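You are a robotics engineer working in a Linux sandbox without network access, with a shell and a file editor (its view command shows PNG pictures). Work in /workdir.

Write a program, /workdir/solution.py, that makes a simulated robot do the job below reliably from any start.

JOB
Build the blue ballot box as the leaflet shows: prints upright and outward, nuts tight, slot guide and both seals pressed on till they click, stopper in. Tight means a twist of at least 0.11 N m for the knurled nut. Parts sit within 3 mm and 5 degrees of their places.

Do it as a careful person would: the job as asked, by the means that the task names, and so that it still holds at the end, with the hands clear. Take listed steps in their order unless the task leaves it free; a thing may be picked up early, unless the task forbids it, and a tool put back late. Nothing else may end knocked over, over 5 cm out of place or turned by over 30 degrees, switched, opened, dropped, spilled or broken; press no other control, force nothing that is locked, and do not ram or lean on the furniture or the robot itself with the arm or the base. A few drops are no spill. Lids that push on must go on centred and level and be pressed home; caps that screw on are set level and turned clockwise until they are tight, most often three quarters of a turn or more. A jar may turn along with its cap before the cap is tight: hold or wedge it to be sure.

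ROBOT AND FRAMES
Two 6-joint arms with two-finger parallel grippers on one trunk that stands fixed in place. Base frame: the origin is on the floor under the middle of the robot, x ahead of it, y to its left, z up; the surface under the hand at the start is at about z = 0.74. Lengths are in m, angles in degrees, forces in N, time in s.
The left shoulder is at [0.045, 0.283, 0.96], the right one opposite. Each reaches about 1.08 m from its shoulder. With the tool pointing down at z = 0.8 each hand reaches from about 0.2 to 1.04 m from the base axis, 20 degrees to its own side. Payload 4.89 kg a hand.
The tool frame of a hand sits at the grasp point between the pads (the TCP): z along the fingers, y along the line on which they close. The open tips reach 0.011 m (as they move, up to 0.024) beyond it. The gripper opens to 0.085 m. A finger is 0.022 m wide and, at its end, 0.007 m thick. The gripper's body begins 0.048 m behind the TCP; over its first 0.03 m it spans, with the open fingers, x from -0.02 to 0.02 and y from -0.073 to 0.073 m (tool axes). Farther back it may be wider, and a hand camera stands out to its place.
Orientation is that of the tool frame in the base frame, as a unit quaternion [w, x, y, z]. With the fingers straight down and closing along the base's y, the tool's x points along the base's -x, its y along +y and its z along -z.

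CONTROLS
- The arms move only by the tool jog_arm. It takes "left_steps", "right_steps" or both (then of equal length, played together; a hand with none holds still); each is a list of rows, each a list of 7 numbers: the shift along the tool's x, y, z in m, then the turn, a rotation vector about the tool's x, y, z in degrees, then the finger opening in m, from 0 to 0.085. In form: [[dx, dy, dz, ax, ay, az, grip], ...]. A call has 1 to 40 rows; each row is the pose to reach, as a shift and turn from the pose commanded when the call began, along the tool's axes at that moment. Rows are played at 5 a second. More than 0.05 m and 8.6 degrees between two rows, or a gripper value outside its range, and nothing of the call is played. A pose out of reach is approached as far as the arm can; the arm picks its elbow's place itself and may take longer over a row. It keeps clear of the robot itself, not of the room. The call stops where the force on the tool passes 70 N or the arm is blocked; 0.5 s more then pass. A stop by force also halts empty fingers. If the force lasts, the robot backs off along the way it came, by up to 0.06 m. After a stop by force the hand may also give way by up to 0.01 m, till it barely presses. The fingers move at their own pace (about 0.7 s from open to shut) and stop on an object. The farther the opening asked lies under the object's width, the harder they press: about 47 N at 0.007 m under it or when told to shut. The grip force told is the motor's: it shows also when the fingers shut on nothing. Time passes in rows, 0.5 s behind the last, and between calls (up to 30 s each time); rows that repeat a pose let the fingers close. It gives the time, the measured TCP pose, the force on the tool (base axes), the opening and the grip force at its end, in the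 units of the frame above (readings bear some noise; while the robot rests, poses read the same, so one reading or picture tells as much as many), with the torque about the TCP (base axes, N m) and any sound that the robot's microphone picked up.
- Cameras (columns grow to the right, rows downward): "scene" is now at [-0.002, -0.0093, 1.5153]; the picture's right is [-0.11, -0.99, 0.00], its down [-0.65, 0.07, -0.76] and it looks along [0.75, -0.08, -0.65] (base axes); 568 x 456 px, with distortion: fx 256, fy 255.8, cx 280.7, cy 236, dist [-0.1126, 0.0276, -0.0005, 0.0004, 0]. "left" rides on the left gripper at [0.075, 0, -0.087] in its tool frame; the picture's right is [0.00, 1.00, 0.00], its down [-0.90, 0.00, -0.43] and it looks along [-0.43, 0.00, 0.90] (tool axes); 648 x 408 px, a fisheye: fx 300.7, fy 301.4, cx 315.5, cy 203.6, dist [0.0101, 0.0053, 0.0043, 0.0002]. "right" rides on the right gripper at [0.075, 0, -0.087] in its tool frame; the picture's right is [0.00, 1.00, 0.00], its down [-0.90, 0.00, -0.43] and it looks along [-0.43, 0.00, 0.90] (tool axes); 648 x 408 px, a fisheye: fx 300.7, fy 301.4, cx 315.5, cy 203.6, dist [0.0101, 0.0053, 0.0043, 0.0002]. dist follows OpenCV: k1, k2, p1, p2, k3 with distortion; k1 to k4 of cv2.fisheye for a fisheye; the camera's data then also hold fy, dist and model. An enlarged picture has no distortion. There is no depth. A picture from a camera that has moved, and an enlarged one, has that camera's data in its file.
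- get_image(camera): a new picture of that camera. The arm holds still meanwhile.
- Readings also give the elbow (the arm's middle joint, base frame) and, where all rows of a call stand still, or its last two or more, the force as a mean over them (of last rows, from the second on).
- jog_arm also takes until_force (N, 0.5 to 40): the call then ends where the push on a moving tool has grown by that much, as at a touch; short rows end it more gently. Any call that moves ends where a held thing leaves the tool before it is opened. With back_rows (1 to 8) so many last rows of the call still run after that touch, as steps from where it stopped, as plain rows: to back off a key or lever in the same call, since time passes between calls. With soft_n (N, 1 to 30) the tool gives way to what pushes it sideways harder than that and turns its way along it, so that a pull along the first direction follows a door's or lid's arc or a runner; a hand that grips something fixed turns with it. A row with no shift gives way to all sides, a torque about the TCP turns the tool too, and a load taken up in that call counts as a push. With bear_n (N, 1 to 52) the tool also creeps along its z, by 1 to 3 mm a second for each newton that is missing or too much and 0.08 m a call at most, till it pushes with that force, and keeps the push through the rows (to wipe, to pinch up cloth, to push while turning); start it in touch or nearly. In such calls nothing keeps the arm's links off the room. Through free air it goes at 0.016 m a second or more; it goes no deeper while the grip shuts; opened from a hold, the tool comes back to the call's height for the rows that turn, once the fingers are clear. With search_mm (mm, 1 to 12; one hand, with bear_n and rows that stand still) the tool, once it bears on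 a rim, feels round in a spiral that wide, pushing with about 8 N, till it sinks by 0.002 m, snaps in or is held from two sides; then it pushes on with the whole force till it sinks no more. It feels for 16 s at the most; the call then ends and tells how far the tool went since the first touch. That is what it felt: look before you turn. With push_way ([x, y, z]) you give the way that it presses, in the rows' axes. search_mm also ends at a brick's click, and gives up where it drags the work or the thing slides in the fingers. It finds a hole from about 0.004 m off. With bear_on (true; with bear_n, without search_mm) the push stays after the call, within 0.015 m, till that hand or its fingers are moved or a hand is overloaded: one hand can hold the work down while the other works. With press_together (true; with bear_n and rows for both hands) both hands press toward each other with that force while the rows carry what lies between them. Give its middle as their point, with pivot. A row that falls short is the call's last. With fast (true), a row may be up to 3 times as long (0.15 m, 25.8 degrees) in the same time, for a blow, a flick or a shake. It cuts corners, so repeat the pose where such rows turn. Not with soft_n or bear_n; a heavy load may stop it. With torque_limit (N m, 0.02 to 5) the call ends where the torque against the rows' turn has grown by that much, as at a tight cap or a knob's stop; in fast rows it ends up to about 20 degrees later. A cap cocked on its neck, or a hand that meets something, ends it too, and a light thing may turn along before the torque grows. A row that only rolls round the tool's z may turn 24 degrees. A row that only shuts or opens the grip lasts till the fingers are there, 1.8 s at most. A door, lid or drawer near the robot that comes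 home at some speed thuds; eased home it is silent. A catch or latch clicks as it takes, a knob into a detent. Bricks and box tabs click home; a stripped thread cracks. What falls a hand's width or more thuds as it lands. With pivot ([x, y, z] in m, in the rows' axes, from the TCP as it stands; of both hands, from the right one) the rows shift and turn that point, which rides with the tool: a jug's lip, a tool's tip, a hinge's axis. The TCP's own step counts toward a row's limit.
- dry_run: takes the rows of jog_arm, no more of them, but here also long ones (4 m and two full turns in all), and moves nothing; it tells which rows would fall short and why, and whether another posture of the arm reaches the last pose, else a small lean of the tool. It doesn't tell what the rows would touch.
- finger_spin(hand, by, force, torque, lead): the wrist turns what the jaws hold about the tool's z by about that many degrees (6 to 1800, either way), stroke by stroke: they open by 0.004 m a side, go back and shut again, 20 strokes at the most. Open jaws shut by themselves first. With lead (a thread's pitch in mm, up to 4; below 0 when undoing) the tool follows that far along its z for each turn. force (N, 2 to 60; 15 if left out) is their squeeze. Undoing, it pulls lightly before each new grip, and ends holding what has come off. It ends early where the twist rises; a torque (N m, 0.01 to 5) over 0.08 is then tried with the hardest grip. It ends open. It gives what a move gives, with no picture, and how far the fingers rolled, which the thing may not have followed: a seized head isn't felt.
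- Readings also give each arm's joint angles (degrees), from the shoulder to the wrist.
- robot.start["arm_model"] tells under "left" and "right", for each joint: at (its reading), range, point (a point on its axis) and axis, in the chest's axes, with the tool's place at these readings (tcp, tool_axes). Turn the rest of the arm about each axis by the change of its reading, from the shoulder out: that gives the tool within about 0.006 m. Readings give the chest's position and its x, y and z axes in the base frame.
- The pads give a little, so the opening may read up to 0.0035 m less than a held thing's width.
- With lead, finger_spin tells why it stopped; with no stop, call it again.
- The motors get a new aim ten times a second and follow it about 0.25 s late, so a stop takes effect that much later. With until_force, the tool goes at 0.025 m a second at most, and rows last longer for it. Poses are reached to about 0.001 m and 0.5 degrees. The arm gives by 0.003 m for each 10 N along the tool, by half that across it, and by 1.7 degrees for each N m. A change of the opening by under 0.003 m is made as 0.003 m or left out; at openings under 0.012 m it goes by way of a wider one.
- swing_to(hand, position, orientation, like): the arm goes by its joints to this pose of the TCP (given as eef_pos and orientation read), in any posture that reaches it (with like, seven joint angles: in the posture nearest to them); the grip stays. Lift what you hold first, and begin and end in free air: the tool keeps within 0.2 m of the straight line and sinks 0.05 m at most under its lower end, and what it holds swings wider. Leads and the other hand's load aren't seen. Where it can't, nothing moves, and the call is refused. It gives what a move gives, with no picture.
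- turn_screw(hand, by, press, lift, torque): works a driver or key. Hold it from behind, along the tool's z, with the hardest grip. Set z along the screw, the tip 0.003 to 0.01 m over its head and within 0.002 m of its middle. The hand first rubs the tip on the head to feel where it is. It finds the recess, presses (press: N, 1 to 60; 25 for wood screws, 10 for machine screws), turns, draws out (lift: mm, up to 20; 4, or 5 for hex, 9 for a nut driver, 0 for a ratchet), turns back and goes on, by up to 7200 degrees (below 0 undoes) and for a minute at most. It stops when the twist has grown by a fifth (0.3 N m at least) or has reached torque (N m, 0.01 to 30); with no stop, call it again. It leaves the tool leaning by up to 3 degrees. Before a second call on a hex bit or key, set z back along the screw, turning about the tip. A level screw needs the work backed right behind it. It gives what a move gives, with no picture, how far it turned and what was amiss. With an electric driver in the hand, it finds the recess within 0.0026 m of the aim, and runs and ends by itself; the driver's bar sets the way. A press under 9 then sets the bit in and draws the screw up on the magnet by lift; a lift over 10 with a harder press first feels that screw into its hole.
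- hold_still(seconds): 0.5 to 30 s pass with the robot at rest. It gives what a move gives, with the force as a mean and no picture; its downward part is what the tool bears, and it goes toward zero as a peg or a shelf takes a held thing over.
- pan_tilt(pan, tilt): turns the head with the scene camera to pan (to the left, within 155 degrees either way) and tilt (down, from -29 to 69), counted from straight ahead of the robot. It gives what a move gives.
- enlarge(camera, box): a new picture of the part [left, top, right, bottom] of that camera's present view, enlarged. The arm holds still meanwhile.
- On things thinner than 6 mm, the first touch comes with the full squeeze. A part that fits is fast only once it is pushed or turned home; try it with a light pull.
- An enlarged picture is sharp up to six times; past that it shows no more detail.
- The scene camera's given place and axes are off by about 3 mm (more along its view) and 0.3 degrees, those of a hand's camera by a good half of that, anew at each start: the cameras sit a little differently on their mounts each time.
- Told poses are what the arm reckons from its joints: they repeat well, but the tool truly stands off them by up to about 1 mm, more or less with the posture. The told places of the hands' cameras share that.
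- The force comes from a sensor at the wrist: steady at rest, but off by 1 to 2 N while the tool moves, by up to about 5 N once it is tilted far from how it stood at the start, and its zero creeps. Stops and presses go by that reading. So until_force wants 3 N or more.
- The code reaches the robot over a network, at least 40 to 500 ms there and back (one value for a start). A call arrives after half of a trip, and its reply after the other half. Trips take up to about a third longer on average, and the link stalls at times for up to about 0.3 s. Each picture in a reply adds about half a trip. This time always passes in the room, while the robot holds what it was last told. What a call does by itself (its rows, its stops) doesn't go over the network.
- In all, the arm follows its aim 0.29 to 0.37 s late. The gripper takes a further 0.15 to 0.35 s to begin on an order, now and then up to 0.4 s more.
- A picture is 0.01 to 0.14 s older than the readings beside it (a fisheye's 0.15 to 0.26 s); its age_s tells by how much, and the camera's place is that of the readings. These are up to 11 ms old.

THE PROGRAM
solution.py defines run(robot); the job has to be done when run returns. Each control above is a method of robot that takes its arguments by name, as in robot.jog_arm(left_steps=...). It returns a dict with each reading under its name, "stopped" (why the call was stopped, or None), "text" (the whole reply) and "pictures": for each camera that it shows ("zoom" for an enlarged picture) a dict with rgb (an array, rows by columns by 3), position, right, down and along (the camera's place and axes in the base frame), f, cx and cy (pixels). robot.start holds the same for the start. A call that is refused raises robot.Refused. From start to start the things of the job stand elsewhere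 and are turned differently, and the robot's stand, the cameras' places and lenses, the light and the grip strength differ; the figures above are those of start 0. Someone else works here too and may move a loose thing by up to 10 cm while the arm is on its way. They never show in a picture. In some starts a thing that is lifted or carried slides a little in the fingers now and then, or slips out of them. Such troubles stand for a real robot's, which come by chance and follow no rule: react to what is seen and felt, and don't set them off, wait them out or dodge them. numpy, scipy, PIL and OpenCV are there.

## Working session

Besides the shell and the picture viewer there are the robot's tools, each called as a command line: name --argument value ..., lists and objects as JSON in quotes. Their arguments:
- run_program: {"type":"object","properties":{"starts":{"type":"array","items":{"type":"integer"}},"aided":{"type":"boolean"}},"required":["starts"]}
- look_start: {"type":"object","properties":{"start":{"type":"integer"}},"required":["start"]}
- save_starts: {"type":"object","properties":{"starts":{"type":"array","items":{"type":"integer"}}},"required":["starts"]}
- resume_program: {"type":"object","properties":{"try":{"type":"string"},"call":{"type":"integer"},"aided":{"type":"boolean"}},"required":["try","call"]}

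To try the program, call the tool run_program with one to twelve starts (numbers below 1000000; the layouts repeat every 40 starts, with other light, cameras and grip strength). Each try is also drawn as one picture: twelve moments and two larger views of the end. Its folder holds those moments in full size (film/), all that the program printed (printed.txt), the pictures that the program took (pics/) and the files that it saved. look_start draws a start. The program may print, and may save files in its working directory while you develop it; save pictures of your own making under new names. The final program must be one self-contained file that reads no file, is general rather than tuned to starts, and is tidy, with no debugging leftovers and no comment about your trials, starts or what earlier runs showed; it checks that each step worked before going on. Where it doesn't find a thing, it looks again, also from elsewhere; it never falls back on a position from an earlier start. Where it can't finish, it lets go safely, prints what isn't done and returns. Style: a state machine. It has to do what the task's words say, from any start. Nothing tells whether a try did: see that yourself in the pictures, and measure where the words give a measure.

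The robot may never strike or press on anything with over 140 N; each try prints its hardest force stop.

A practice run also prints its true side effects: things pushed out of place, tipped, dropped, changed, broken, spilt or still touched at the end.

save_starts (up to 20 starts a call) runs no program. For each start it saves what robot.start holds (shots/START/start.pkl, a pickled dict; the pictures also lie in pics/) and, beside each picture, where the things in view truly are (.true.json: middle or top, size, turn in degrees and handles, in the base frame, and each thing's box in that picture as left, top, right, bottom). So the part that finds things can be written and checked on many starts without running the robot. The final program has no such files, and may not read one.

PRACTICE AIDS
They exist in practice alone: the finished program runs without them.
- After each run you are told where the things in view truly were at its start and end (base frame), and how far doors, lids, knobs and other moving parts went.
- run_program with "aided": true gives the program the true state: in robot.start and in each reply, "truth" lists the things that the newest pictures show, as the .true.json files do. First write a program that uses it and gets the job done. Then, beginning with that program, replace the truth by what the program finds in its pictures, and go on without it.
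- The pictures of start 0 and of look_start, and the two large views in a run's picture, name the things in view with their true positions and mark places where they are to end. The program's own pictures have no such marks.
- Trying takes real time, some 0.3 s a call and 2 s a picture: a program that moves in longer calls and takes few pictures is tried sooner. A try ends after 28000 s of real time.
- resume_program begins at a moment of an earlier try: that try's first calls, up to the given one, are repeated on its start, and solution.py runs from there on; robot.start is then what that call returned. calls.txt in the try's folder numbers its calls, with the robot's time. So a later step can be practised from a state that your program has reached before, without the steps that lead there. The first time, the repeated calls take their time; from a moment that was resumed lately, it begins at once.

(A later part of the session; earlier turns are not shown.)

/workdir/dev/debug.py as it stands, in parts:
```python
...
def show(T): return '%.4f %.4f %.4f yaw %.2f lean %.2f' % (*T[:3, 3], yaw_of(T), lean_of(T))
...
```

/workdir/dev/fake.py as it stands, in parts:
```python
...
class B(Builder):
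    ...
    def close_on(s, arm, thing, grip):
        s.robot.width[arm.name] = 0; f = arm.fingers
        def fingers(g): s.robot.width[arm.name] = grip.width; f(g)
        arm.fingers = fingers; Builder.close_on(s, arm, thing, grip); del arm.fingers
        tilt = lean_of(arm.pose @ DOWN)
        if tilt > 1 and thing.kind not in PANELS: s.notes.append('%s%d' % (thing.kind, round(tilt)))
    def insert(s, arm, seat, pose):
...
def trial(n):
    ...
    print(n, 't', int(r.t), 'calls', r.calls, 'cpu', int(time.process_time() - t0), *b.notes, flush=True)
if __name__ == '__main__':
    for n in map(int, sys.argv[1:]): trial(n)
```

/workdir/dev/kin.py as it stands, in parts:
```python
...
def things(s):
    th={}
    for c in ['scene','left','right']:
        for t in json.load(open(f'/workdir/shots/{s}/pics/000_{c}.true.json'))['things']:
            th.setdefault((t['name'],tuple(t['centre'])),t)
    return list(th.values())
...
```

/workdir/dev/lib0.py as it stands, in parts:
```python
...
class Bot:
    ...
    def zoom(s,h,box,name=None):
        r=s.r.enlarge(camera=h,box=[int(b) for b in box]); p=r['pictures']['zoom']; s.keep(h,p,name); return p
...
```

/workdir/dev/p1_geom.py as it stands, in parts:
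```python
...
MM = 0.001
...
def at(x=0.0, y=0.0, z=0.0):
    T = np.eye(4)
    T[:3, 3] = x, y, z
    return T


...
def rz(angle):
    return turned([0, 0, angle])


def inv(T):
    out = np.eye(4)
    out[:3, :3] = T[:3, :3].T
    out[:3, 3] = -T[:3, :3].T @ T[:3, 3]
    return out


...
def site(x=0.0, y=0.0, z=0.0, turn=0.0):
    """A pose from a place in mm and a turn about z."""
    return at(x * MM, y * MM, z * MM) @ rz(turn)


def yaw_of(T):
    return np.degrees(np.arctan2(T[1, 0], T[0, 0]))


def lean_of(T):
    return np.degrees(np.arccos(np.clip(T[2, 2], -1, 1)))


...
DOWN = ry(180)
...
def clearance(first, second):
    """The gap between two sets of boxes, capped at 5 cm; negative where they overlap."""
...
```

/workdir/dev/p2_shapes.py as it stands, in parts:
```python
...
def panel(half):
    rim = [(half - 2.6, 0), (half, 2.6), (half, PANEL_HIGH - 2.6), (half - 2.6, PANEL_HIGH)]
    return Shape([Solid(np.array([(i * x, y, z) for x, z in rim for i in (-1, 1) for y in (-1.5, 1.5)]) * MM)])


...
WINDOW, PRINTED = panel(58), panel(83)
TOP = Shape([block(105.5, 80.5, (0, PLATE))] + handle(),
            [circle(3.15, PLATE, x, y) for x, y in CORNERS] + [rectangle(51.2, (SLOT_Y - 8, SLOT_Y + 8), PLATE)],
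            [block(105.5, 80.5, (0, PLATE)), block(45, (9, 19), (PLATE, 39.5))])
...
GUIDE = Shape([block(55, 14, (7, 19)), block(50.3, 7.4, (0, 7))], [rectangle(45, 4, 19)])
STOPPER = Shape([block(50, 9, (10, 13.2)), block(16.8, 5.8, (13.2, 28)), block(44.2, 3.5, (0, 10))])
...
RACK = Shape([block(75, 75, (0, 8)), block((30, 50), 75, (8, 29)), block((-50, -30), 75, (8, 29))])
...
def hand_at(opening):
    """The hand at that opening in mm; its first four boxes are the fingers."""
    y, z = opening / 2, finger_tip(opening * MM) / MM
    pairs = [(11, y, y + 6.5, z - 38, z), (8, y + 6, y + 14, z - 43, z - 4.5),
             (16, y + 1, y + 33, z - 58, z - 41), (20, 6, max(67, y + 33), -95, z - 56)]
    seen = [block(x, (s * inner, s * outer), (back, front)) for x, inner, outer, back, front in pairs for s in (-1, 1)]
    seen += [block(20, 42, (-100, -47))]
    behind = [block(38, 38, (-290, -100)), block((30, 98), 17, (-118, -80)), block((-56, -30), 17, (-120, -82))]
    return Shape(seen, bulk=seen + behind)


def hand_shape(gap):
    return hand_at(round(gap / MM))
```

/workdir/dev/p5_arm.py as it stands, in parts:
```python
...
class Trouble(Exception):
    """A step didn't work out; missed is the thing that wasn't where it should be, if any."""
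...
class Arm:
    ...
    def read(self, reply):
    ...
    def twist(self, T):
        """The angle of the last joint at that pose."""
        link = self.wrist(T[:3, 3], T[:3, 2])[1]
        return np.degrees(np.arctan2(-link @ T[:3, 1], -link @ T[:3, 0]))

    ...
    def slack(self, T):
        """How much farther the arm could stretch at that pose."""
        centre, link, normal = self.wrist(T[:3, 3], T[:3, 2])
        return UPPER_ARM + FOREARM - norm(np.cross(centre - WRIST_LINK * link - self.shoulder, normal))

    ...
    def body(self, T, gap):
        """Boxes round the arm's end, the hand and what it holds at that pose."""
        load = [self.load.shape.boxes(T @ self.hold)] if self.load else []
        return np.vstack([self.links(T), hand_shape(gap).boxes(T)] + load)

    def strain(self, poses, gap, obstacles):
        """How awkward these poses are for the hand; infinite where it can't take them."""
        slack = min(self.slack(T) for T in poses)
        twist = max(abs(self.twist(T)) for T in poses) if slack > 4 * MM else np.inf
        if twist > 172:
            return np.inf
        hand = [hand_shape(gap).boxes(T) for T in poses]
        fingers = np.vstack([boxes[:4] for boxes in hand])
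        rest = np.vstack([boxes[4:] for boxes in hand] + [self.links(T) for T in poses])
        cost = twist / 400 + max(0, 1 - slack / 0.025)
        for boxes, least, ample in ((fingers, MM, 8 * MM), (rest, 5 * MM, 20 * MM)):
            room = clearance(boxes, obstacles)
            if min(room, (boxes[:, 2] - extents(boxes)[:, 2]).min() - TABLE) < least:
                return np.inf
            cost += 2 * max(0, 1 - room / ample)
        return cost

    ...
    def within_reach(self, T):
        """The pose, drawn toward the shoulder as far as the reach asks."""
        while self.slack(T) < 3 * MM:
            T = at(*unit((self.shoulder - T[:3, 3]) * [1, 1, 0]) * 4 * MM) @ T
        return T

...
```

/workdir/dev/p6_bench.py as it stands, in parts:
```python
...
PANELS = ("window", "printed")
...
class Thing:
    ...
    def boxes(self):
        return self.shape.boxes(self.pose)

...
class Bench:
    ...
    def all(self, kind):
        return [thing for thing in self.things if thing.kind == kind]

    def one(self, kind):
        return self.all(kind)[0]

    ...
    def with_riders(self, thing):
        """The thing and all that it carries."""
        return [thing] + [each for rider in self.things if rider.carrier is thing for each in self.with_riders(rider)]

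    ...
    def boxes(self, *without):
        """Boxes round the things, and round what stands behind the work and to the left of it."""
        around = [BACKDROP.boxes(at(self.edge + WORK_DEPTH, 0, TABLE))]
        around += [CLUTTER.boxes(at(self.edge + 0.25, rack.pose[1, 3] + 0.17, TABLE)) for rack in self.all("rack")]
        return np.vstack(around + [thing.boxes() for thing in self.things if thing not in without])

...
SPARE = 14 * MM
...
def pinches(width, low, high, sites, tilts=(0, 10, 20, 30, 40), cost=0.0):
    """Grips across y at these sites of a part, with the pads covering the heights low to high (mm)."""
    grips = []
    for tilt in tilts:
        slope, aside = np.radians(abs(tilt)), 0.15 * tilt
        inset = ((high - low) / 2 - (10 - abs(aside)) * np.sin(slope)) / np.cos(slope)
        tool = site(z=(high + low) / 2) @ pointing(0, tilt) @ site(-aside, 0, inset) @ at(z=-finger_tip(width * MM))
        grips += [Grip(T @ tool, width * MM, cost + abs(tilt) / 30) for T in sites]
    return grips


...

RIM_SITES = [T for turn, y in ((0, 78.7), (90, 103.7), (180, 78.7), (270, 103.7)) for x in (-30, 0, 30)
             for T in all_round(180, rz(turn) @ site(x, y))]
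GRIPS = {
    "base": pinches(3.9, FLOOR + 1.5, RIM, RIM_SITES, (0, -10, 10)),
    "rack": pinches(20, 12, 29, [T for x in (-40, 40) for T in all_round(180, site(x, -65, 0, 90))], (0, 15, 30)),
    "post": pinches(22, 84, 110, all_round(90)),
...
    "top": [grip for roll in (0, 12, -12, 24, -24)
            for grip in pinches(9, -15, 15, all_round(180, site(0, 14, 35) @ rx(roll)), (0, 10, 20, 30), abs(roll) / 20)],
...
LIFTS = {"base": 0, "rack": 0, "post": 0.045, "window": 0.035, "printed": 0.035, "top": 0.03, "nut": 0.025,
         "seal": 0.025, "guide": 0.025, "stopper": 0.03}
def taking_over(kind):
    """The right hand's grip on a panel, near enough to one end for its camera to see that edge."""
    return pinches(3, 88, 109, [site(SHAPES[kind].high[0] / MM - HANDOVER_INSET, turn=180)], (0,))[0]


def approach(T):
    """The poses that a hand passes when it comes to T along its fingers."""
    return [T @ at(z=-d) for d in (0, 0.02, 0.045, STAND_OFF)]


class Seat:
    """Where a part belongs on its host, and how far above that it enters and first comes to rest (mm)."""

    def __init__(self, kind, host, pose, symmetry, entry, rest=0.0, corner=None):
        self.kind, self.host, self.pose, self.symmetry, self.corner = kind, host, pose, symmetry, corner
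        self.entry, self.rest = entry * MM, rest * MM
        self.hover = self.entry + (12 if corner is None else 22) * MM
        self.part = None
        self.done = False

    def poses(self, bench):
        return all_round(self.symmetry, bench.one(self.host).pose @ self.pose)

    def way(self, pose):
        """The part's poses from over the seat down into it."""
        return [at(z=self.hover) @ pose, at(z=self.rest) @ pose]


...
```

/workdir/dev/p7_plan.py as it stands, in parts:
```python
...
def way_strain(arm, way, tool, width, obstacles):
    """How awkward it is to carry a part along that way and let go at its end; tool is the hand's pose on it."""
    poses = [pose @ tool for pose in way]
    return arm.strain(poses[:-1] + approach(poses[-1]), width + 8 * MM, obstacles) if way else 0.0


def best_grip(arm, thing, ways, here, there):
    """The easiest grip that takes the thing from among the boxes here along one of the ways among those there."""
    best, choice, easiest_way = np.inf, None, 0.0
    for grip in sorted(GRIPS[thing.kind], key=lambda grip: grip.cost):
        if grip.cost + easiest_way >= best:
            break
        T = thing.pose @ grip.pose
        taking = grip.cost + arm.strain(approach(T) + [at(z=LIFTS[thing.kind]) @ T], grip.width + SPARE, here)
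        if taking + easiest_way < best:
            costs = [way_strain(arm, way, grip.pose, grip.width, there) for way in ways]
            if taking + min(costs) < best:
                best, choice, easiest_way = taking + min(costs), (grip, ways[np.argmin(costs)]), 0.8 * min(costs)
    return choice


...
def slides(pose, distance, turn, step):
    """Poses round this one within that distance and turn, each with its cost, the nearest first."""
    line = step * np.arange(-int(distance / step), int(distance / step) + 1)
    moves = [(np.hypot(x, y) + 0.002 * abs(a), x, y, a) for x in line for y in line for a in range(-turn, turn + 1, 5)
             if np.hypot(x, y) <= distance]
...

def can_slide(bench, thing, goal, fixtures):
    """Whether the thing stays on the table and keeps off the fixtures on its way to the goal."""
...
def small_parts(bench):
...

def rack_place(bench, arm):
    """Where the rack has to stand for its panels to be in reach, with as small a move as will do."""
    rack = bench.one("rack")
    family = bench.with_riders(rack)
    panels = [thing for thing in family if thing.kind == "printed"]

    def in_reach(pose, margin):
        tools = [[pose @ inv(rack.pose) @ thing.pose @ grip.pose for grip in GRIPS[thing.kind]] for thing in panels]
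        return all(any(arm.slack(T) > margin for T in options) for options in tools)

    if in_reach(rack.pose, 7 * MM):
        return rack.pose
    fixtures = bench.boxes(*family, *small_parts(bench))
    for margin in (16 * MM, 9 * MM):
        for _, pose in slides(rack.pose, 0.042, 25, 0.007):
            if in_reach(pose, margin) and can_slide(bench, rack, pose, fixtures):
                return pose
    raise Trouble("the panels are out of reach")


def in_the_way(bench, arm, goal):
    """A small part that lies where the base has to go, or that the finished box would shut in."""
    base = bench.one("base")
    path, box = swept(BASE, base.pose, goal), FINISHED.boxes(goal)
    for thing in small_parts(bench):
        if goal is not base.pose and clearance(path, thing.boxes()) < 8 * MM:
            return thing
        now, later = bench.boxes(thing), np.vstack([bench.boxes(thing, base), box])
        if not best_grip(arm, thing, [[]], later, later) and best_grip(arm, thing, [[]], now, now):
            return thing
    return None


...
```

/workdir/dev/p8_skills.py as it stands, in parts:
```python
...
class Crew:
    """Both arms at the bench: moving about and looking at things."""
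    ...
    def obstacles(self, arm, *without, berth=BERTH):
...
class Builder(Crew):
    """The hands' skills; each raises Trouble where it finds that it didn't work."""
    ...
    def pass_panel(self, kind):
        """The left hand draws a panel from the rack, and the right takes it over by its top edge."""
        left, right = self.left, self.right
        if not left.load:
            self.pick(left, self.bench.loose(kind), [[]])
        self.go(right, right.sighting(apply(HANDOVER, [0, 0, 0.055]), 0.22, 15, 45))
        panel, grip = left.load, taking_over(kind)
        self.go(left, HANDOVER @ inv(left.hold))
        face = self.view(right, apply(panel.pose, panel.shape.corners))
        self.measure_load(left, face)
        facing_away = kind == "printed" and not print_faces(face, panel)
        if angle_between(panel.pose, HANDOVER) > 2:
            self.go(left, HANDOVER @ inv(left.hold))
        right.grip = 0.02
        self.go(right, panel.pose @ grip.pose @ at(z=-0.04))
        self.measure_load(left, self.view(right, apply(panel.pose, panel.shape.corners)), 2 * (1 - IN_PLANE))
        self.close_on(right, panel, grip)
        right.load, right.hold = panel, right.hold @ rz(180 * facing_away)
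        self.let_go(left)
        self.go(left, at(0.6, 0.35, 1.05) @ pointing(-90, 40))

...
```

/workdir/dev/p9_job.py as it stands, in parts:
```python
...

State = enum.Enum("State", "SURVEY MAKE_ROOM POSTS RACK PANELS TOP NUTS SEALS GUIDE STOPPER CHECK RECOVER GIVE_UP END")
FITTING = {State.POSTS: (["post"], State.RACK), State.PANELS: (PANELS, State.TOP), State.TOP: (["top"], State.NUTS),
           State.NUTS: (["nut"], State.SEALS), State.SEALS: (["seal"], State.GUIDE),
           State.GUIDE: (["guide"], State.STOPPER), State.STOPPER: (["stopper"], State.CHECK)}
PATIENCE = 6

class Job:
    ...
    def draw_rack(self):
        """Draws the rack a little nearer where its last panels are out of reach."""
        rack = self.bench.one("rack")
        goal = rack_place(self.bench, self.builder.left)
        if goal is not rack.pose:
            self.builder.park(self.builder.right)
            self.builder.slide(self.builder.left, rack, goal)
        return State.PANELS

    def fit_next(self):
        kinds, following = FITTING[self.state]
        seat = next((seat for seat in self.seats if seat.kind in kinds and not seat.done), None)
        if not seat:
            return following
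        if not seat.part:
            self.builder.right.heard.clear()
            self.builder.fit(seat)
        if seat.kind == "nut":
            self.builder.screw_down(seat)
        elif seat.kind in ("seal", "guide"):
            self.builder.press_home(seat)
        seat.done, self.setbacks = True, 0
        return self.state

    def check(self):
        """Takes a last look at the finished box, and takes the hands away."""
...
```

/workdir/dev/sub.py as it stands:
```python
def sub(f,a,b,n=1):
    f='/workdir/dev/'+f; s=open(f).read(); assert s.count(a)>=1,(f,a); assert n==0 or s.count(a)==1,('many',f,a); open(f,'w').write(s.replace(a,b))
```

look_start --start 39

```text
clock: 0.0
left_eef_pos: [0.6209, 0.1811, 1.061]
left_orientation: [0.0, 0.0, 1.0, 0.0]
left_contact_force: [0.0, 0.0, 0.0]
left_wrist_torque: [0.0, 0.0, 0.0]
left_finger_gap: 0.085
left_grasp_force: 0.1
left_joint angles: [10.4, 14.9, 0.0, 85.1, 99.9, 90.0, 10.4]
left_elbow: [0.1661, 0.394, 1.3711]
right_eef_pos: [0.5825, -0.3085, 1.0869]
right_orientation: [0.0, -0.001, 1.0, 0.0]
right_contact_force: [0.0, 0.0, 0.0]
right_wrist_torque: [0.0, 0.0, 0.0]
right_finger_gap: 0.085
right_grasp_force: 0.1
right_joint angles: [-2.5, 3.9, 0.0, 94.2, 98.1, 90.0, -2.5]
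right_elbow: [0.089, -0.4141, 1.3842]
chest position: [-0.0001, 0.0001, 0.96]
chest axes: [[1.0, 0.0004, 0.0], [-0.0004, 1.0, 0.0], [0.0, 0.0, 1.0]]
head pan, tilt: [-6.8, 35.9]
pictures: runs/021_start39/pics/000_scene.png, runs/021_start39/pics/000_right.png, runs/021_start39/pics/000_left.png
```

View /workdir/runs/021_start39/pics/000_scene.png

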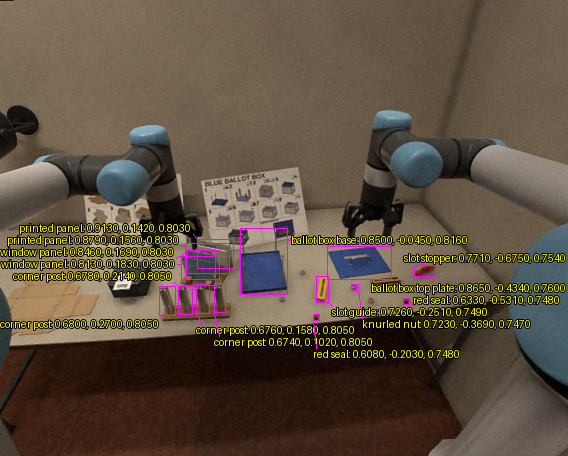

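View /workdir/runs/021_start39/pics/000_left.png

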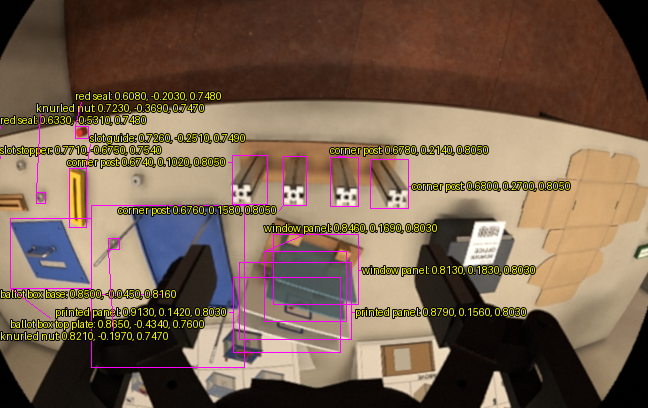

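```bash
cd /workdir && ls runs/003*/pics runs/004*/pics runs/005*/pics | head -60; ls /tmp/*.png /workdir/*.png 2>/dev/null | head -50
```

```text
runs/003_start0/pics:
000_left.json
000_left.png
000_right.json
000_right.png
000_scene.json
000_scene.png
001_zoom.json
001_zoom.png
002_zoom.json
002_zoom.png
003_zoom.json
003_zoom.png
004_zoom.json
004_zoom.png
005_zoom.json
005_zoom.png

runs/004_start0/pics:
000_left.json
000_left.png
000_right.json
000_right.png
000_scene.json
000_scene.png
004_zoom.json
004_zoom.png
007_zoom.json
007_zoom.png
009_zoom.json
009_zoom.png
012_zoom.json
012_zoom.png
016_zoom.json
016_zoom.png
018_zoom.json
018_zoom.png
021_zoom.json
021_zoom.png
025_zoom.json
025_zoom.png
028_zoom.json
028_zoom.png
032_right.json
032_right.png
033_zoom.json
033_zoom.png
037_zoom.json
037_zoom.png
041_zoom.json
041_zoom.png
044_zoom.json
044_zoom.png

runs/005_start0/pics:
000_left.json
000_left.png
000_right.json
000_right.png
000_scene.json
```

```bash
cd /workdir && python3 - <<'E'
import cv2,glob,numpy as np
fs=sorted(glob.glob('runs/003*/pics/*zoom.png'))+sorted(glob.glob('runs/004*/pics/*zoom.png'))
ims=[cv2.resize(cv2.imread(f),(300,240)) for f in fs]
for im,f in zip(ims,fs): cv2.putText(im,f[5:8]+f[-12:-9],(5,20),0,0.7,(0,255,0),2)
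while len(ims)%6: ims.append(ims[0]*0)
cv2.imwrite('/tmp/m.png',np.vstack([np.hstack(ims[i:i+6]) for i in range(0,len(ims),6)]))
E
```

```text
(no output)
```

View /tmp/m.png

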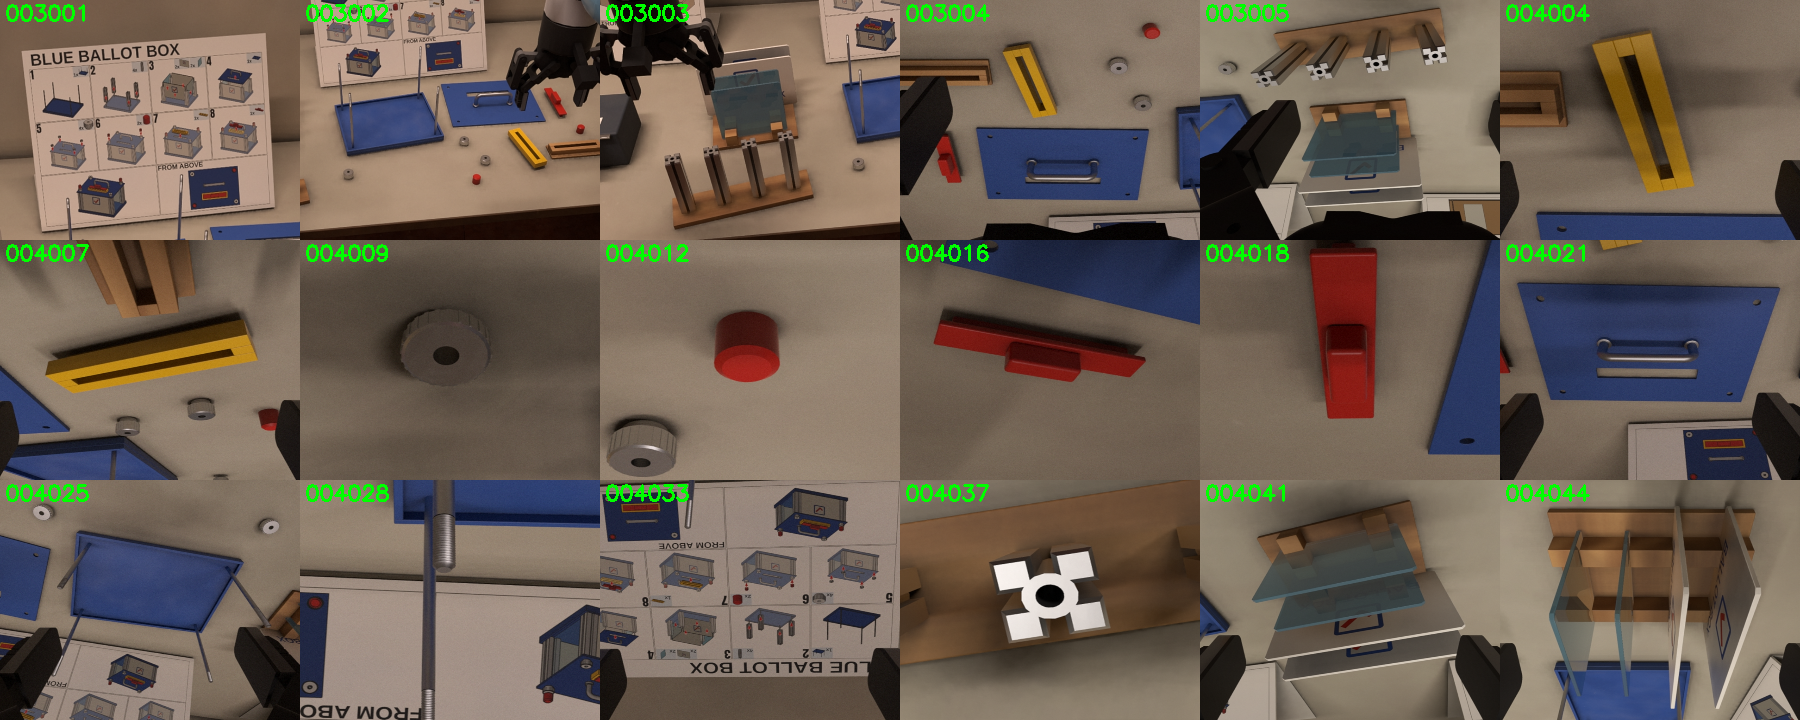

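```bash
cd /workdir && export OMP_NUM_THREADS=1 && python3 - <<'E'
exec(open('/workdir/dev/sub.py').read())
sub('p2_shapes.py','(20, 6, max(67, y + 33), -95, z - 56)]','(20, 4 + y / 2, max(67, y + 33), -95, z - 56)]')
sub('p5_arm.py','(rest, 5 * MM, 20 * MM)','(rest, 5 * MM, 14 * MM)')
sub('p6_bench.py','''    """Grips across y at these sites of a part, with the pads covering the heights low to high (mm)."""
''','''    """Grips across y at these sites of a part, with the pads covering the heights low to high (mm); the first tilt is best."""
''')
sub('p6_bench.py','cost + abs(tilt) / 30)','cost + abs(tilt - tilts[0]) / 30)')
sub('p6_bench.py','''    "window": pinches(3, 88, 109, [site(14 - 58)], (40, 50)),
    "printed": pinches(3, 88, 109, [site(14 - 83)], (40, 50)),
''','''    "window": corner_pinches(WINDOW, (40, 50)),
    "printed": corner_pinches(PRINTED, (40, 50, 30, 20)),
''')
sub('p6_bench.py','''RIM_SITES =''','''def corner_pinches(shape, tilts):
    corner = site(14 - shape.high[0] / MM)
    return pinches(3, 88, 109, [corner], tilts) + pinches(3, 88, 109, [rz(180) @ corner], tilts, 1.0)


RIM_SITES =''')
sub('p6_bench.py','site(x, -65, 0, 90)','site(x, -40, 0, 90)')
sub('p7_plan.py','''    def in_reach(pose, margin):
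        tools = [[pose @ inv(rack.pose) @ thing.pose @ grip.pose for grip in GRIPS[thing.kind]] for thing in panels]
        return all(any(arm.slack(T) > margin for T in options) for options in tools)
''','''    def in_reach(pose, margin):
        places = [pose @ inv(rack.pose) @ thing.pose for thing in panels]
        return all(any(min(map(arm.slack, lifting("printed", T @ grip.pose))) > margin for grip in GRIPS["printed"])
                   for T in places)
''')
sub('p7_plan.py','arm.strain(approach(T) + [at(z=LIFTS[thing.kind]) @ T], grip.width + SPARE, here)','arm.strain(lifting(thing.kind, T), grip.width + SPARE, here)')
sub('p6_bench.py','''class Seat:''','''def lifting(kind, T):
    """The poses that a hand passes when it grips such a part at T and lifts it."""
    return approach(T) + [at(z=LIFTS[kind]) @ T]


class Seat:''')
sub('p8_skills.py','''        panel, grip = left.load, taking_over(kind)
''','''        panel, grip = left.load, taking_over(kind)
        left.hold = left.hold @ rz(180 * (inv(left.hold)[0, 3] > 0))
''')
sub('p9_job.py','POSTS RACK PANELS TOP','POSTS WINDOWS RACK PRINTS TOP')
sub('p9_job.py','''FITTING = {State.POSTS: (["post"], State.RACK), State.PANELS: (PANELS, State.TOP), State.TOP: (["top"], State.NUTS),
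           State.NUTS: (["nut"], State.SEALS), State.SEALS: (["seal"], State.GUIDE),
           State.GUIDE: (["guide"], State.STOPPER), State.STOPPER: (["stopper"], State.CHECK)}
''','''FITTING = {State.POSTS: ("post", State.WINDOWS), State.WINDOWS: ("window", State.RACK),
           State.PRINTS: ("printed", State.TOP), State.TOP: ("top", State.NUTS), State.NUTS: ("nut", State.SEALS),
           State.SEALS: ("seal", State.GUIDE), State.GUIDE: ("guide", State.STOPPER),
           State.STOPPER: ("stopper", State.CHECK)}
''')
sub('p9_job.py','return State.PANELS','return State.PRINTS')
sub('p9_job.py','kinds, following =','kind, following =')
sub('p9_job.py','seat.kind in kinds and','seat.kind == kind and')
E
cat > dev/fakeall.sh <<'E'
export OMP_NUM_THREADS=1; cd /workdir
(python3 dev/fake.py $(seq 0 2 39) > /tmp/fa.txt 2>&1 &  python3 dev/fake.py $(seq 1 2 39) > /tmp/fb.txt 2>&1; wait); cat /tmp/fa.txt /tmp/fb.txt | grep -v "is built" | uniq -c | cut -c7-200
E
sed -i "s/if tilt > 1 and thing.kind not in PANELS: s.notes.append('%s%d' % (thing.kind, round(tilt)))/if (abs(tilt - 40) > 1 or inv(arm.hold)[0, 3] > 0) and arm.name == 'left' if thing.kind in PANELS else tilt > 11: s.notes.append('%s%d%s' % (thing.kind, round(tilt), 'x' * int(thing.kind in PANELS and inv(arm.hold)[0, 3] > 0)))/" dev/fake.py; sh dev/fakeall.sh
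```

```text
1 0 t 1133 calls 347 cpu 6 ASIDE:nut SLIDE:base(-120,-24,0) post20 nut30 seal30
1 TOP: the right hand has no free way
1 2 t 1108 calls 337 cpu 5 SLIDE:base(-48,0,0) top24
6 PRINTS: the left hand can't get at the printed
1 Not done: 1 x printed, 1 x top, 4 x nut, 2 x seal, 1 x guide, 1 x stopper
1 4 t 425 calls 150 cpu 4 ASIDE:nut ASIDE:guide SLIDE:base(-72,-12,0) SLIDE:rack(0,0,-5) rack15 printed20
1 6 t 1135 calls 347 cpu 5 guide30 ASIDE:guide SLIDE:base(-24,-24,0) post20
1 8 t 1092 calls 331 cpu 4
1 10 t 1151 calls 354 cpu 5 nut20 ASIDE:nut ASIDE:nut SLIDE:rack(0,0,5) rack15
1 TOP: the right hand has no free way
1 12 t 1094 calls 335 cpu 4
1 14 t 1125 calls 344 cpu 6 nut20 ASIDE:nut SLIDE:base(-12,0,0) nut20 nut30
1 TOP: the right hand has no free way
1 16 t 1105 calls 337 cpu 5 SLIDE:base(-48,0,25) top38 nut20 nut30
1 TOP: the right hand has no free way
1 18 t 1138 calls 354 cpu 7 ASIDE:nut ASIDE:guide SLIDE:base(-60,-36,0) top24
1 20 t 1114 calls 345 cpu 6 ASIDE:nut SLIDE:base(-60,12,-5) post20
1 22 t 1130 calls 347 cpu 5 ASIDE:nut SLIDE:base(-12,0,0) seal20
1 24 t 1163 calls 360 cpu 30 ASIDE:nut ASIDE:seal SLIDE:base(-60,-84,-45) nut30
1 26 t 1162 calls 359 cpu 9 ASIDE:nut ASIDE:nut SLIDE:base(-132,-12,5) post20 top12 nut20
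1 TOP: the right hand has no free way
1 28 t 1097 calls 338 cpu 5 SLIDE:base(-48,-60,-15) top20 nut20 nut20
1 30 t 1120 calls 344 cpu 6 ASIDE:nut SLIDE:base(-72,-36,0) nut20
1 32 t 1118 calls 339 cpu 5 SLIDE:base(-48,-60,0) top12 nut30 seal20
1 34 t 1087 calls 331 cpu 4 nut20
6 STOPPER: the right hand can't get at the stopper
1 Not done: 1 x stopper
1 36 t 1107 calls 340 cpu 4 ASIDE:nut nut20 ASIDE:nut post20 post30 nut30
1 38 t 1103 calls 336 cpu 5 SLIDE:base(-36,-36,-15) nut30 stopper45
1 1 t 1137 calls 348 cpu 6 ASIDE:seal SLIDE:base(-72,-36,0) top12 nut20 nut20 nut20
1 3 t 1112 calls 338 cpu 5 SLIDE:base(-12,-12,5)
6 NUTS: the right hand can't get at the nut
1 Not done: 1 x nut, 2 x seal, 1 x guide, 1 x stopper
1 5 t 811 calls 242 cpu 4
1 TOP: the right hand has no free way
1 7 t 1133 calls 347 cpu 7 ASIDE:guide SLIDE:base(-72,-84,5) nut30 nut20
1 TOP: the right hand has no free way
1 9 t 1135 calls 350 cpu 6 ASIDE:guide SLIDE:base(-24,-36,0) top12 nut30
6 WINDOWS: the left hand can't get at the window
1 Not done: 1 x window, 2 x printed, 1 x top, 4 x nut, 2 x seal, 1 x guide, 1 x stopper
1 11 t 231 calls 79 cpu 1
1 13 t 1108 calls 340 cpu 5 SLIDE:base(-24,0,15) seal20
1 15 t 1099 calls 335 cpu 4 SLIDE:base(-24,-12,0)
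1 17 t 1091 calls 333 cpu 4
1 19 t 1132 calls 346 cpu 6 nut20 ASIDE:nut SLIDE:base(-12,-24,0) post20 nut30
1 21 t 1147 calls 352 cpu 5 SLIDE:base(-24,0,0) guide40 ASIDE:guide post30
1 TOP: the right hand has no free way
1 23 t 1090 calls 332 cpu 4
1 TOP: the right hand has no free way
1 25 t 1086 calls 331 cpu 4 nut20
6 TOP: the right hand can't get at the top
1 Not done: 1 x top, 4 x nut, 2 x seal, 1 x guide, 1 x stopper
1 27 t 475 calls 165 cpu 4 ASIDE:nut SLIDE:base(-84,-12,5) SLIDE:rack(-7,0,-10) rack15 printed40x printed20x
6 WINDOWS: the left hand can't get at the window
1 Not done: 1 x window, 2 x printed, 1 x top, 4 x nut, 2 x seal, 1 x guide, 1 x stopper
1 29 t 298 calls 106 cpu 9 ASIDE:nut ASIDE:guide SLIDE:base(-120,-24,-15)
1 31 t 1093 calls 335 cpu 6 SLIDE:base(-12,-12,-25) nut30 nut20
1 33 t 1151 calls 352 cpu 6 ASIDE:nut SLIDE:base(-60,-24,0) post20 SLIDE:rack(0,0,5) rack15 printed50 top12 nut20 nut30 nut20
1 35 t 1153 calls 357 cpu 9 ASIDE:nut guide30 ASIDE:guide SLIDE:base(-72,-36,15)
1 37 t 1143 calls 350 cpu 5 SLIDE:base(-72,-36,0) SLIDE:rack(0,0,5) rack15 seal20
6 PRINTS: the left hand can't get at the printed
1 Not done: 1 x printed, 1 x top, 4 x nut, 2 x seal, 1 x guide, 1 x stopper
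1 39 t 392 calls 136 cpu 2 SLIDE:base(-120,0,-5) post20 SLIDE:rack(0,0,-5) rack15 printed30x
```

```bash
cd /workdir && export OMP_NUM_THREADS=1 && python3 - <<'E'
exec(open('/workdir/dev/sub.py').read())
sub('p6_bench.py','''    "window": corner_pinches(WINDOW, (40, 50)),
    "printed": corner_pinches(PRINTED, (40, 50, 30, 20)),
''','''    "window": pinches(3, 88, 109, [site(14 - 58)], (40, 50)),
    "printed": pinches(3, 88, 109, [site(14 - 83)], (40, 50, 30, 20)),
''')
sub('p6_bench.py','''def corner_pinches(shape, tilts):
    corner = site(14 - shape.high[0] / MM)
    return pinches(3, 88, 109, [corner], tilts) + pinches(3, 88, 109, [rz(180) @ corner], tilts, 1.0)


''','')
sub('p6_bench.py','site(x, -40, 0, 90)','site(x, -58, 0, 90)')
sub('p8_skills.py','''        left.hold = left.hold @ rz(180 * (inv(left.hold)[0, 3] > 0))
''','')
s=open('/workdir/dev/p7_plan.py').read()
a=s.index('def rack_place'); b=s.index('def in_the_way')
s=s[:a]+'''def rack_place(bench, arm):
    """Where the rack has to stand for its panels to be in reach, with as small a move as will do."""
    rack = bench.one("rack")
    family = bench.with_riders(rack)
    fixtures = bench.boxes(*family, *small_parts(bench))

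    def in_reach(pose, panel, margin):
        ways = (lifting(panel.kind, pose @ inv(rack.pose) @ panel.pose @ grip.pose) for grip in GRIPS[panel.kind])
        return any(min(map(arm.slack, way)) > margin and arm.strain(way, SPARE, fixtures) < np.inf for way in ways)

    if all(in_reach(rack.pose, panel, 7 * MM) for panel in family[1:]):
        return rack.pose
    for margin in (16 * MM, 9 * MM):
        for _, pose in slides(rack.pose, 0.035, 20, 0.007):
            if all(in_reach(pose, panel, margin) for panel in family[:0:-1]) and can_slide(bench, rack, pose, fixtures):
                return pose
    raise Trouble("the panels are out of reach")


'''+s[b:]
open('/workdir/dev/p7_plan.py','w').write(s)
sub('p9_job.py','POSTS WINDOWS RACK PRINTS TOP','POSTS FIRST_PANEL RACK PANELS TOP')
s=open('/workdir/dev/p9_job.py').read()
a=s.index('State = enum'); b=s.index('PATIENCE =')
s=s[:a]+'''State = enum.Enum("State", "SURVEY MAKE_ROOM POSTS PANELS RACK TOP NUTS SEALS GUIDE STOPPER CHECK RECOVER GIVE_UP END")
FITTING = {State.POSTS: (["post"], State.PANELS), State.PANELS: (PANELS, State.TOP), State.TOP: (["top"], State.NUTS),
           State.NUTS: (["nut"], State.SEALS), State.SEALS: (["seal"], State.GUIDE),
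           State.GUIDE: (["guide"], State.STOPPER), State.STOPPER: (["stopper"], State.CHECK)}
'''+s[b:]
open('/workdir/dev/p9_job.py','w').write(s)
sub('p9_job.py','return State.PRINTS','return State.PANELS')
sub('p9_job.py','kind, following =','kinds, following =')
sub('p9_job.py','seat.kind == kind and','seat.kind in kinds and')
sub('p9_job.py','''        return self.state

''','''        return State.RACK if self.state is State.PANELS else self.state

''')
sub('p9_job.py','"""Draws the rack a little nearer where its last panels are out of reach."""','"""Draws the rack a little nearer, by an empty slot, where its other panels are out of reach."""')
E
sh dev/fakeall.sh | grep -v "^1 [0-9]* t 1[0-9]* calls [0-9]* cpu [0-9]*[^k]*$"
```

```text
1 TOP: the right hand has no free way
1 TOP: the right hand has no free way
1 4 t 1178 calls 364 cpu 7 ASIDE:nut ASIDE:guide SLIDE:base(-72,-12,0) SLIDE:rack(0,0,5) rack15 top24 seal20
1 10 t 1150 calls 354 cpu 5 nut20 ASIDE:nut ASIDE:nut SLIDE:rack(0,0,5) rack15
1 TOP: the right hand has no free way
1 TOP: the right hand has no free way
1 TOP: the right hand has no free way
1 TOP: the right hand has no free way
6 STOPPER: the right hand can't get at the stopper
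1 Not done: 1 x stopper
6 NUTS: the right hand can't get at the nut
1 Not done: 1 x nut, 2 x seal, 1 x guide, 1 x stopper
1 5 t 811 calls 242 cpu 4
1 TOP: the right hand has no free way
1 TOP: the right hand has no free way
1 11 t 1113 calls 337 cpu 4 SLIDE:rack(0,0,20) rack15 nut20
1 TOP: the right hand has no free way
1 TOP: the right hand has no free way
6 TOP: the right hand can't get at the top
1 Not done: 1 x top, 4 x nut, 2 x seal, 1 x guide, 1 x stopper
1 27 t 467 calls 163 cpu 4 ASIDE:nut SLIDE:base(-84,-12,5) SLIDE:rack(-7,0,15) rack15
1 29 t 1169 calls 363 cpu 12 ASIDE:nut ASIDE:guide SLIDE:base(-120,-24,-15) SLIDE:rack(0,0,20) rack15 seal30
1 33 t 1149 calls 352 cpu 6 ASIDE:nut SLIDE:base(-60,-24,0) post20 SLIDE:rack(0,0,5) rack15 printed50 top12 nut20 nut30 nut20
1 37 t 1145 calls 350 cpu 5 SLIDE:base(-72,-36,0) SLIDE:rack(0,0,5) rack15 seal20
1 39 t 1122 calls 346 cpu 5 SLIDE:base(-120,0,-5) post20 SLIDE:rack(-7,0,15) rack15
```

```bash
cd /workdir && export OMP_NUM_THREADS=1 && cat > dev/why.py <<'E'
import sys
n=int(sys.argv[1])
src=open('/workdir/dev/fake.py').read().replace("if __name__ == '__main__':","if 0:")
exec(src)
def plan_pic(obs,extra,name):
    im=np.full((620,1300,3),255,np.uint8)
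    for B,col in [(obs,(90,90,90))]+extra:
        for b in B:
            c=b[:3]+np.array(list(itertools.product((-1,1),repeat=3)))*b[3:6]@b[6:].reshape(3,3)
            p=np.int32(np.stack([(0.45-c[:,1])*1000,(1.1-c[:,0])*1000],1)); cv2.polylines(im,[cv2.convexHull(p)],True,col,1)
    cv2.imwrite('/tmp/%s.png'%name,im)
_go=Crew.go
def go(c,s,goal):
    try: return _go(c,s,goal)
    except Trouble:
        traceback.print_stack(limit=3); obs=c.obstacles(s,berth=0)
        gap = s.gap if s.load else max(s.gap, s.grip)
        print(s.name,'from',show(s.aim),clearance(s.body(s.aim,gap),obs),'to',show(goal),clearance(s.body(goal,gap),obs), 'slack',s.slack(s.aim),s.slack(goal))
        for T in (s.aim,goal): print([round(1000*clearance(s.body(s.within_reach(at(z=h)@T),gap),obs)) for h in np.arange(0,0.3,0.02)])
        plan_pic(obs,[(s.body(s.aim,gap),(255,0,0)),(s.body(goal,gap),(0,0,255))],'why')
        raise SystemExit
Crew.go=go
_pick=Builder.pick
def pick(c,arm,things,ways):
    try: return _pick(c,arm,things,ways)
    except Trouble:
        thing=things[0]; obs=c.obstacles(arm,thing); print(thing.kind,show(thing.pose))
        for g in GRIPS[thing.kind]:
            T=thing.pose@g.pose; w=lifting(thing.kind,T)
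            if min(map(arm.slack,w))>0 and (thing.kind!='nut' or round(yaw_of(g.pose))%45==0):
                hand=[hand_shape(g.width+SPARE).boxes(T) for T in w]
                print(round(lean_of(T@DOWN)),round(yaw_of(T)),'slack',round(1000*min(map(arm.slack,w))),'tw',round(arm.twist(T)),'room',round(1000*clearance(np.vstack([h[:4] for h in hand]),obs)),round(1000*clearance(np.vstack([h[4:] for h in hand]),obs)),np.round([g.cost,arm.strain(w,g.width+SPARE,obs)]+[way_strain(arm,x,g.pose,g.width,obs) for x in ways][:4],2))
        plan_pic(obs,[(thing.boxes(),(255,0,0))],'why')
        raise SystemExit
Builder.pick=pick
trial(n)
E
for n in 27 36 5 2; do python3 dev/why.py $n 2>&1 | head -50; cp /tmp/why.png /tmp/why$n.png; done; python3 -c "
import cv2,numpy as np
a=[cv2.resize(cv2.imread('/tmp/why%d.png'%n),None,fx=.7,fy=.7,interpolation=cv2.INTER_AREA) for n in (27,36,5,2)]
cv2.imwrite('/tmp/m.png',np.vstack([np.hstack(a[:2]),np.hstack(a[2:])]))"
```

```text
top 1.0130 -0.4800 0.7400 yaw 18.00 lean 0.00
10 -162 slack 12 tw 30 room -4 -28 [0.33  inf 0.31 0.16]
20 -162 slack 49 tw 30 room -7 -12 [0.67  inf 0.33 0.16]
30 -162 slack 81 tw 29 room -10 -5 [1.    inf  inf 0.17]
23 -166 slack 31 tw 30 room -6 -19 [1.27  inf 0.33 0.17]
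32 -169 slack 65 tw 28 room -9 -8 [1.6   inf 0.34 0.17]
16 -160 slack 29 tw 29 room -5 -22 [0.93  inf 1.04 0.15]
23 -158 slack 65 tw 31 room -7 -8 [1.27  inf  inf 0.16]
32 -155 slack 94 tw 32 room -10 -2 [1.6   inf  inf 0.17]
31 -170 slack 11 tw 32 room -6 -25 [1.87  inf 0.34 0.18]
38 -175 slack 48 tw 27 room -9 -10 [2.2   inf 0.36 0.18]
24 -162 slack 5 tw 25 room -2 -31 [1.2   inf  inf 0.14]
24 18 slack 5 tw -155 room -2 -71 [1.2   inf  inf 0.31]
26 -158 slack 43 tw 30 room -5 -15 [1.53  inf  inf 0.15]
31 -154 slack 76 tw 33 room -7 -4 [1.87  inf  inf 0.16]
38 -149 slack 102 tw 36 room -10 2 [2.2   inf  inf 0.17]
stopper 0.6881 -0.6197 0.7490 yaw 97.00 lean 90.00
nut 0.9127 -0.2732 0.7400 yaw -95.31 lean 0.00
0 85 slack 53 tw -96 room -2 -29 [0.    inf 0.23 0.12 0.   0.11]
0 130 slack 53 tw -51 room 0 -16 [0.    inf 0.12 0.   0.11 0.22]
0 175 slack 53 tw -6 room 17 -20 [0.    inf 0.   0.11 0.22 0.33]
0 -140 slack 53 tw 39 room 3 -28 [0.    inf 0.11 0.22 0.33  inf]
0 -95 slack 53 tw 84 room -2 -29 [0.    inf 0.22 0.33  inf 0.34]
0 -50 slack 53 tw 129 room 0 -14 [0.    inf 0.33  inf 0.34 0.23]
0 -5 slack 53 tw 174 room 17 -20 [0.    inf  inf 0.34 0.23 0.12]
0 40 slack 53 tw -141 room 3 -28 [0.    inf 0.34 0.23 0.12 0.  ]
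10 85 slack 36 tw -99 room -3 -32 [0.33  inf 0.24 0.12 0.   0.12]
10 130 slack 80 tw -53 room -6 -28 [0.33  inf 0.12 0.   0.12 0.23]
10 175 slack 102 tw -6 room 5 -21 [0.33  inf 0.   0.12 0.23 0.34]
10 -140 slack 97 tw 40 room -6 -32 [0.33  inf 0.12 0.23 0.34  inf]
10 -95 slack 66 tw 87 room -2 -27 [0.33  inf 0.23 0.34  inf 0.35]
10 -50 slack 21 tw 131 room 0 -6 [0.33  inf 0.34  inf 0.35 0.24]
10 40 slack 1 tw -143 room 2 -18 [0.33  inf 0.35 0.24 0.12 0.  ]
20 85 slack 18 tw -103 room -3 -31 [0.67  inf 0.25 0.13 0.   0.12]
20 130 slack 99 tw -54 room -13 -37 [0.67  inf 0.13 0.   0.12 0.25]
20 175 slack 141 tw -6 room 1 -30 [0.67  inf 0.   0.12 0.25 0.35]
20 -140 slack 133 tw 41 room -17 -33 [0.67  inf 0.12 0.25 0.35  inf]
20 -95 slack 77 tw 90 room -2 -18 [0.67  inf 0.25 0.35  inf 0.36]
30 130 slack 115 tw -55 room -13 -39 [1.    inf 0.13 0.   0.13 0.26]
30 175 slack 173 tw -6 room -14 -42 [1.    inf 0.   0.13 0.26 0.37]
30 -140 slack 164 tw 41 room -17 -37 [1.    inf 0.13 0.26 0.37  inf]
30 -95 slack 85 tw 93 room -2 -13 [1.    inf 0.26 0.37  inf 0.37]
40 130 slack 123 tw -54 room -13 -52 [1.33  inf 0.14 0.   0.13 0.28]
40 175 slack 195 tw -6 room -18 -43 [1.33  inf 0.   0.13 0.28 0.38]
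40 -140 slack 187 tw 39 room -17 -34 [1.33  inf 0.13 0.28 0.38  inf]
40 -95 slack 89 tw 97 room -3 -7 [1.33  inf 0.28 0.38  inf  inf]
  File "/workdir/dev/p8_skills.py", line 336, in fit
    thing, pose = arm.load, self.align(arm, seat)
  File "/workdir/dev/p8_skills.py", line 283, in align
    self.go(arm, max(aside, key=arm.slack))
  File "/workdir/dev/why.py", line 16, in go
    traceback.print_stack(limit=3); obs=c.obstacles(s,berth=0)
right from 1.0419 -0.5866 0.8140 yaw 81.00 lean 156.00 0.015999999999999598 to 0.7390 -0.2708 0.8996 yaw 118.00 lean 156.00 -0.017999999999940938 slack 0.020469225017293202 0.30899383076341735
[16, -4, -18, -18, -18, -18, -18, -14, -10, -6, 2, 6, 14, 21, 29]
[-18, -17, 3, 23, 43, 50, 50, 50, 50, 50, 50, 50, 50, 50, 50]
```

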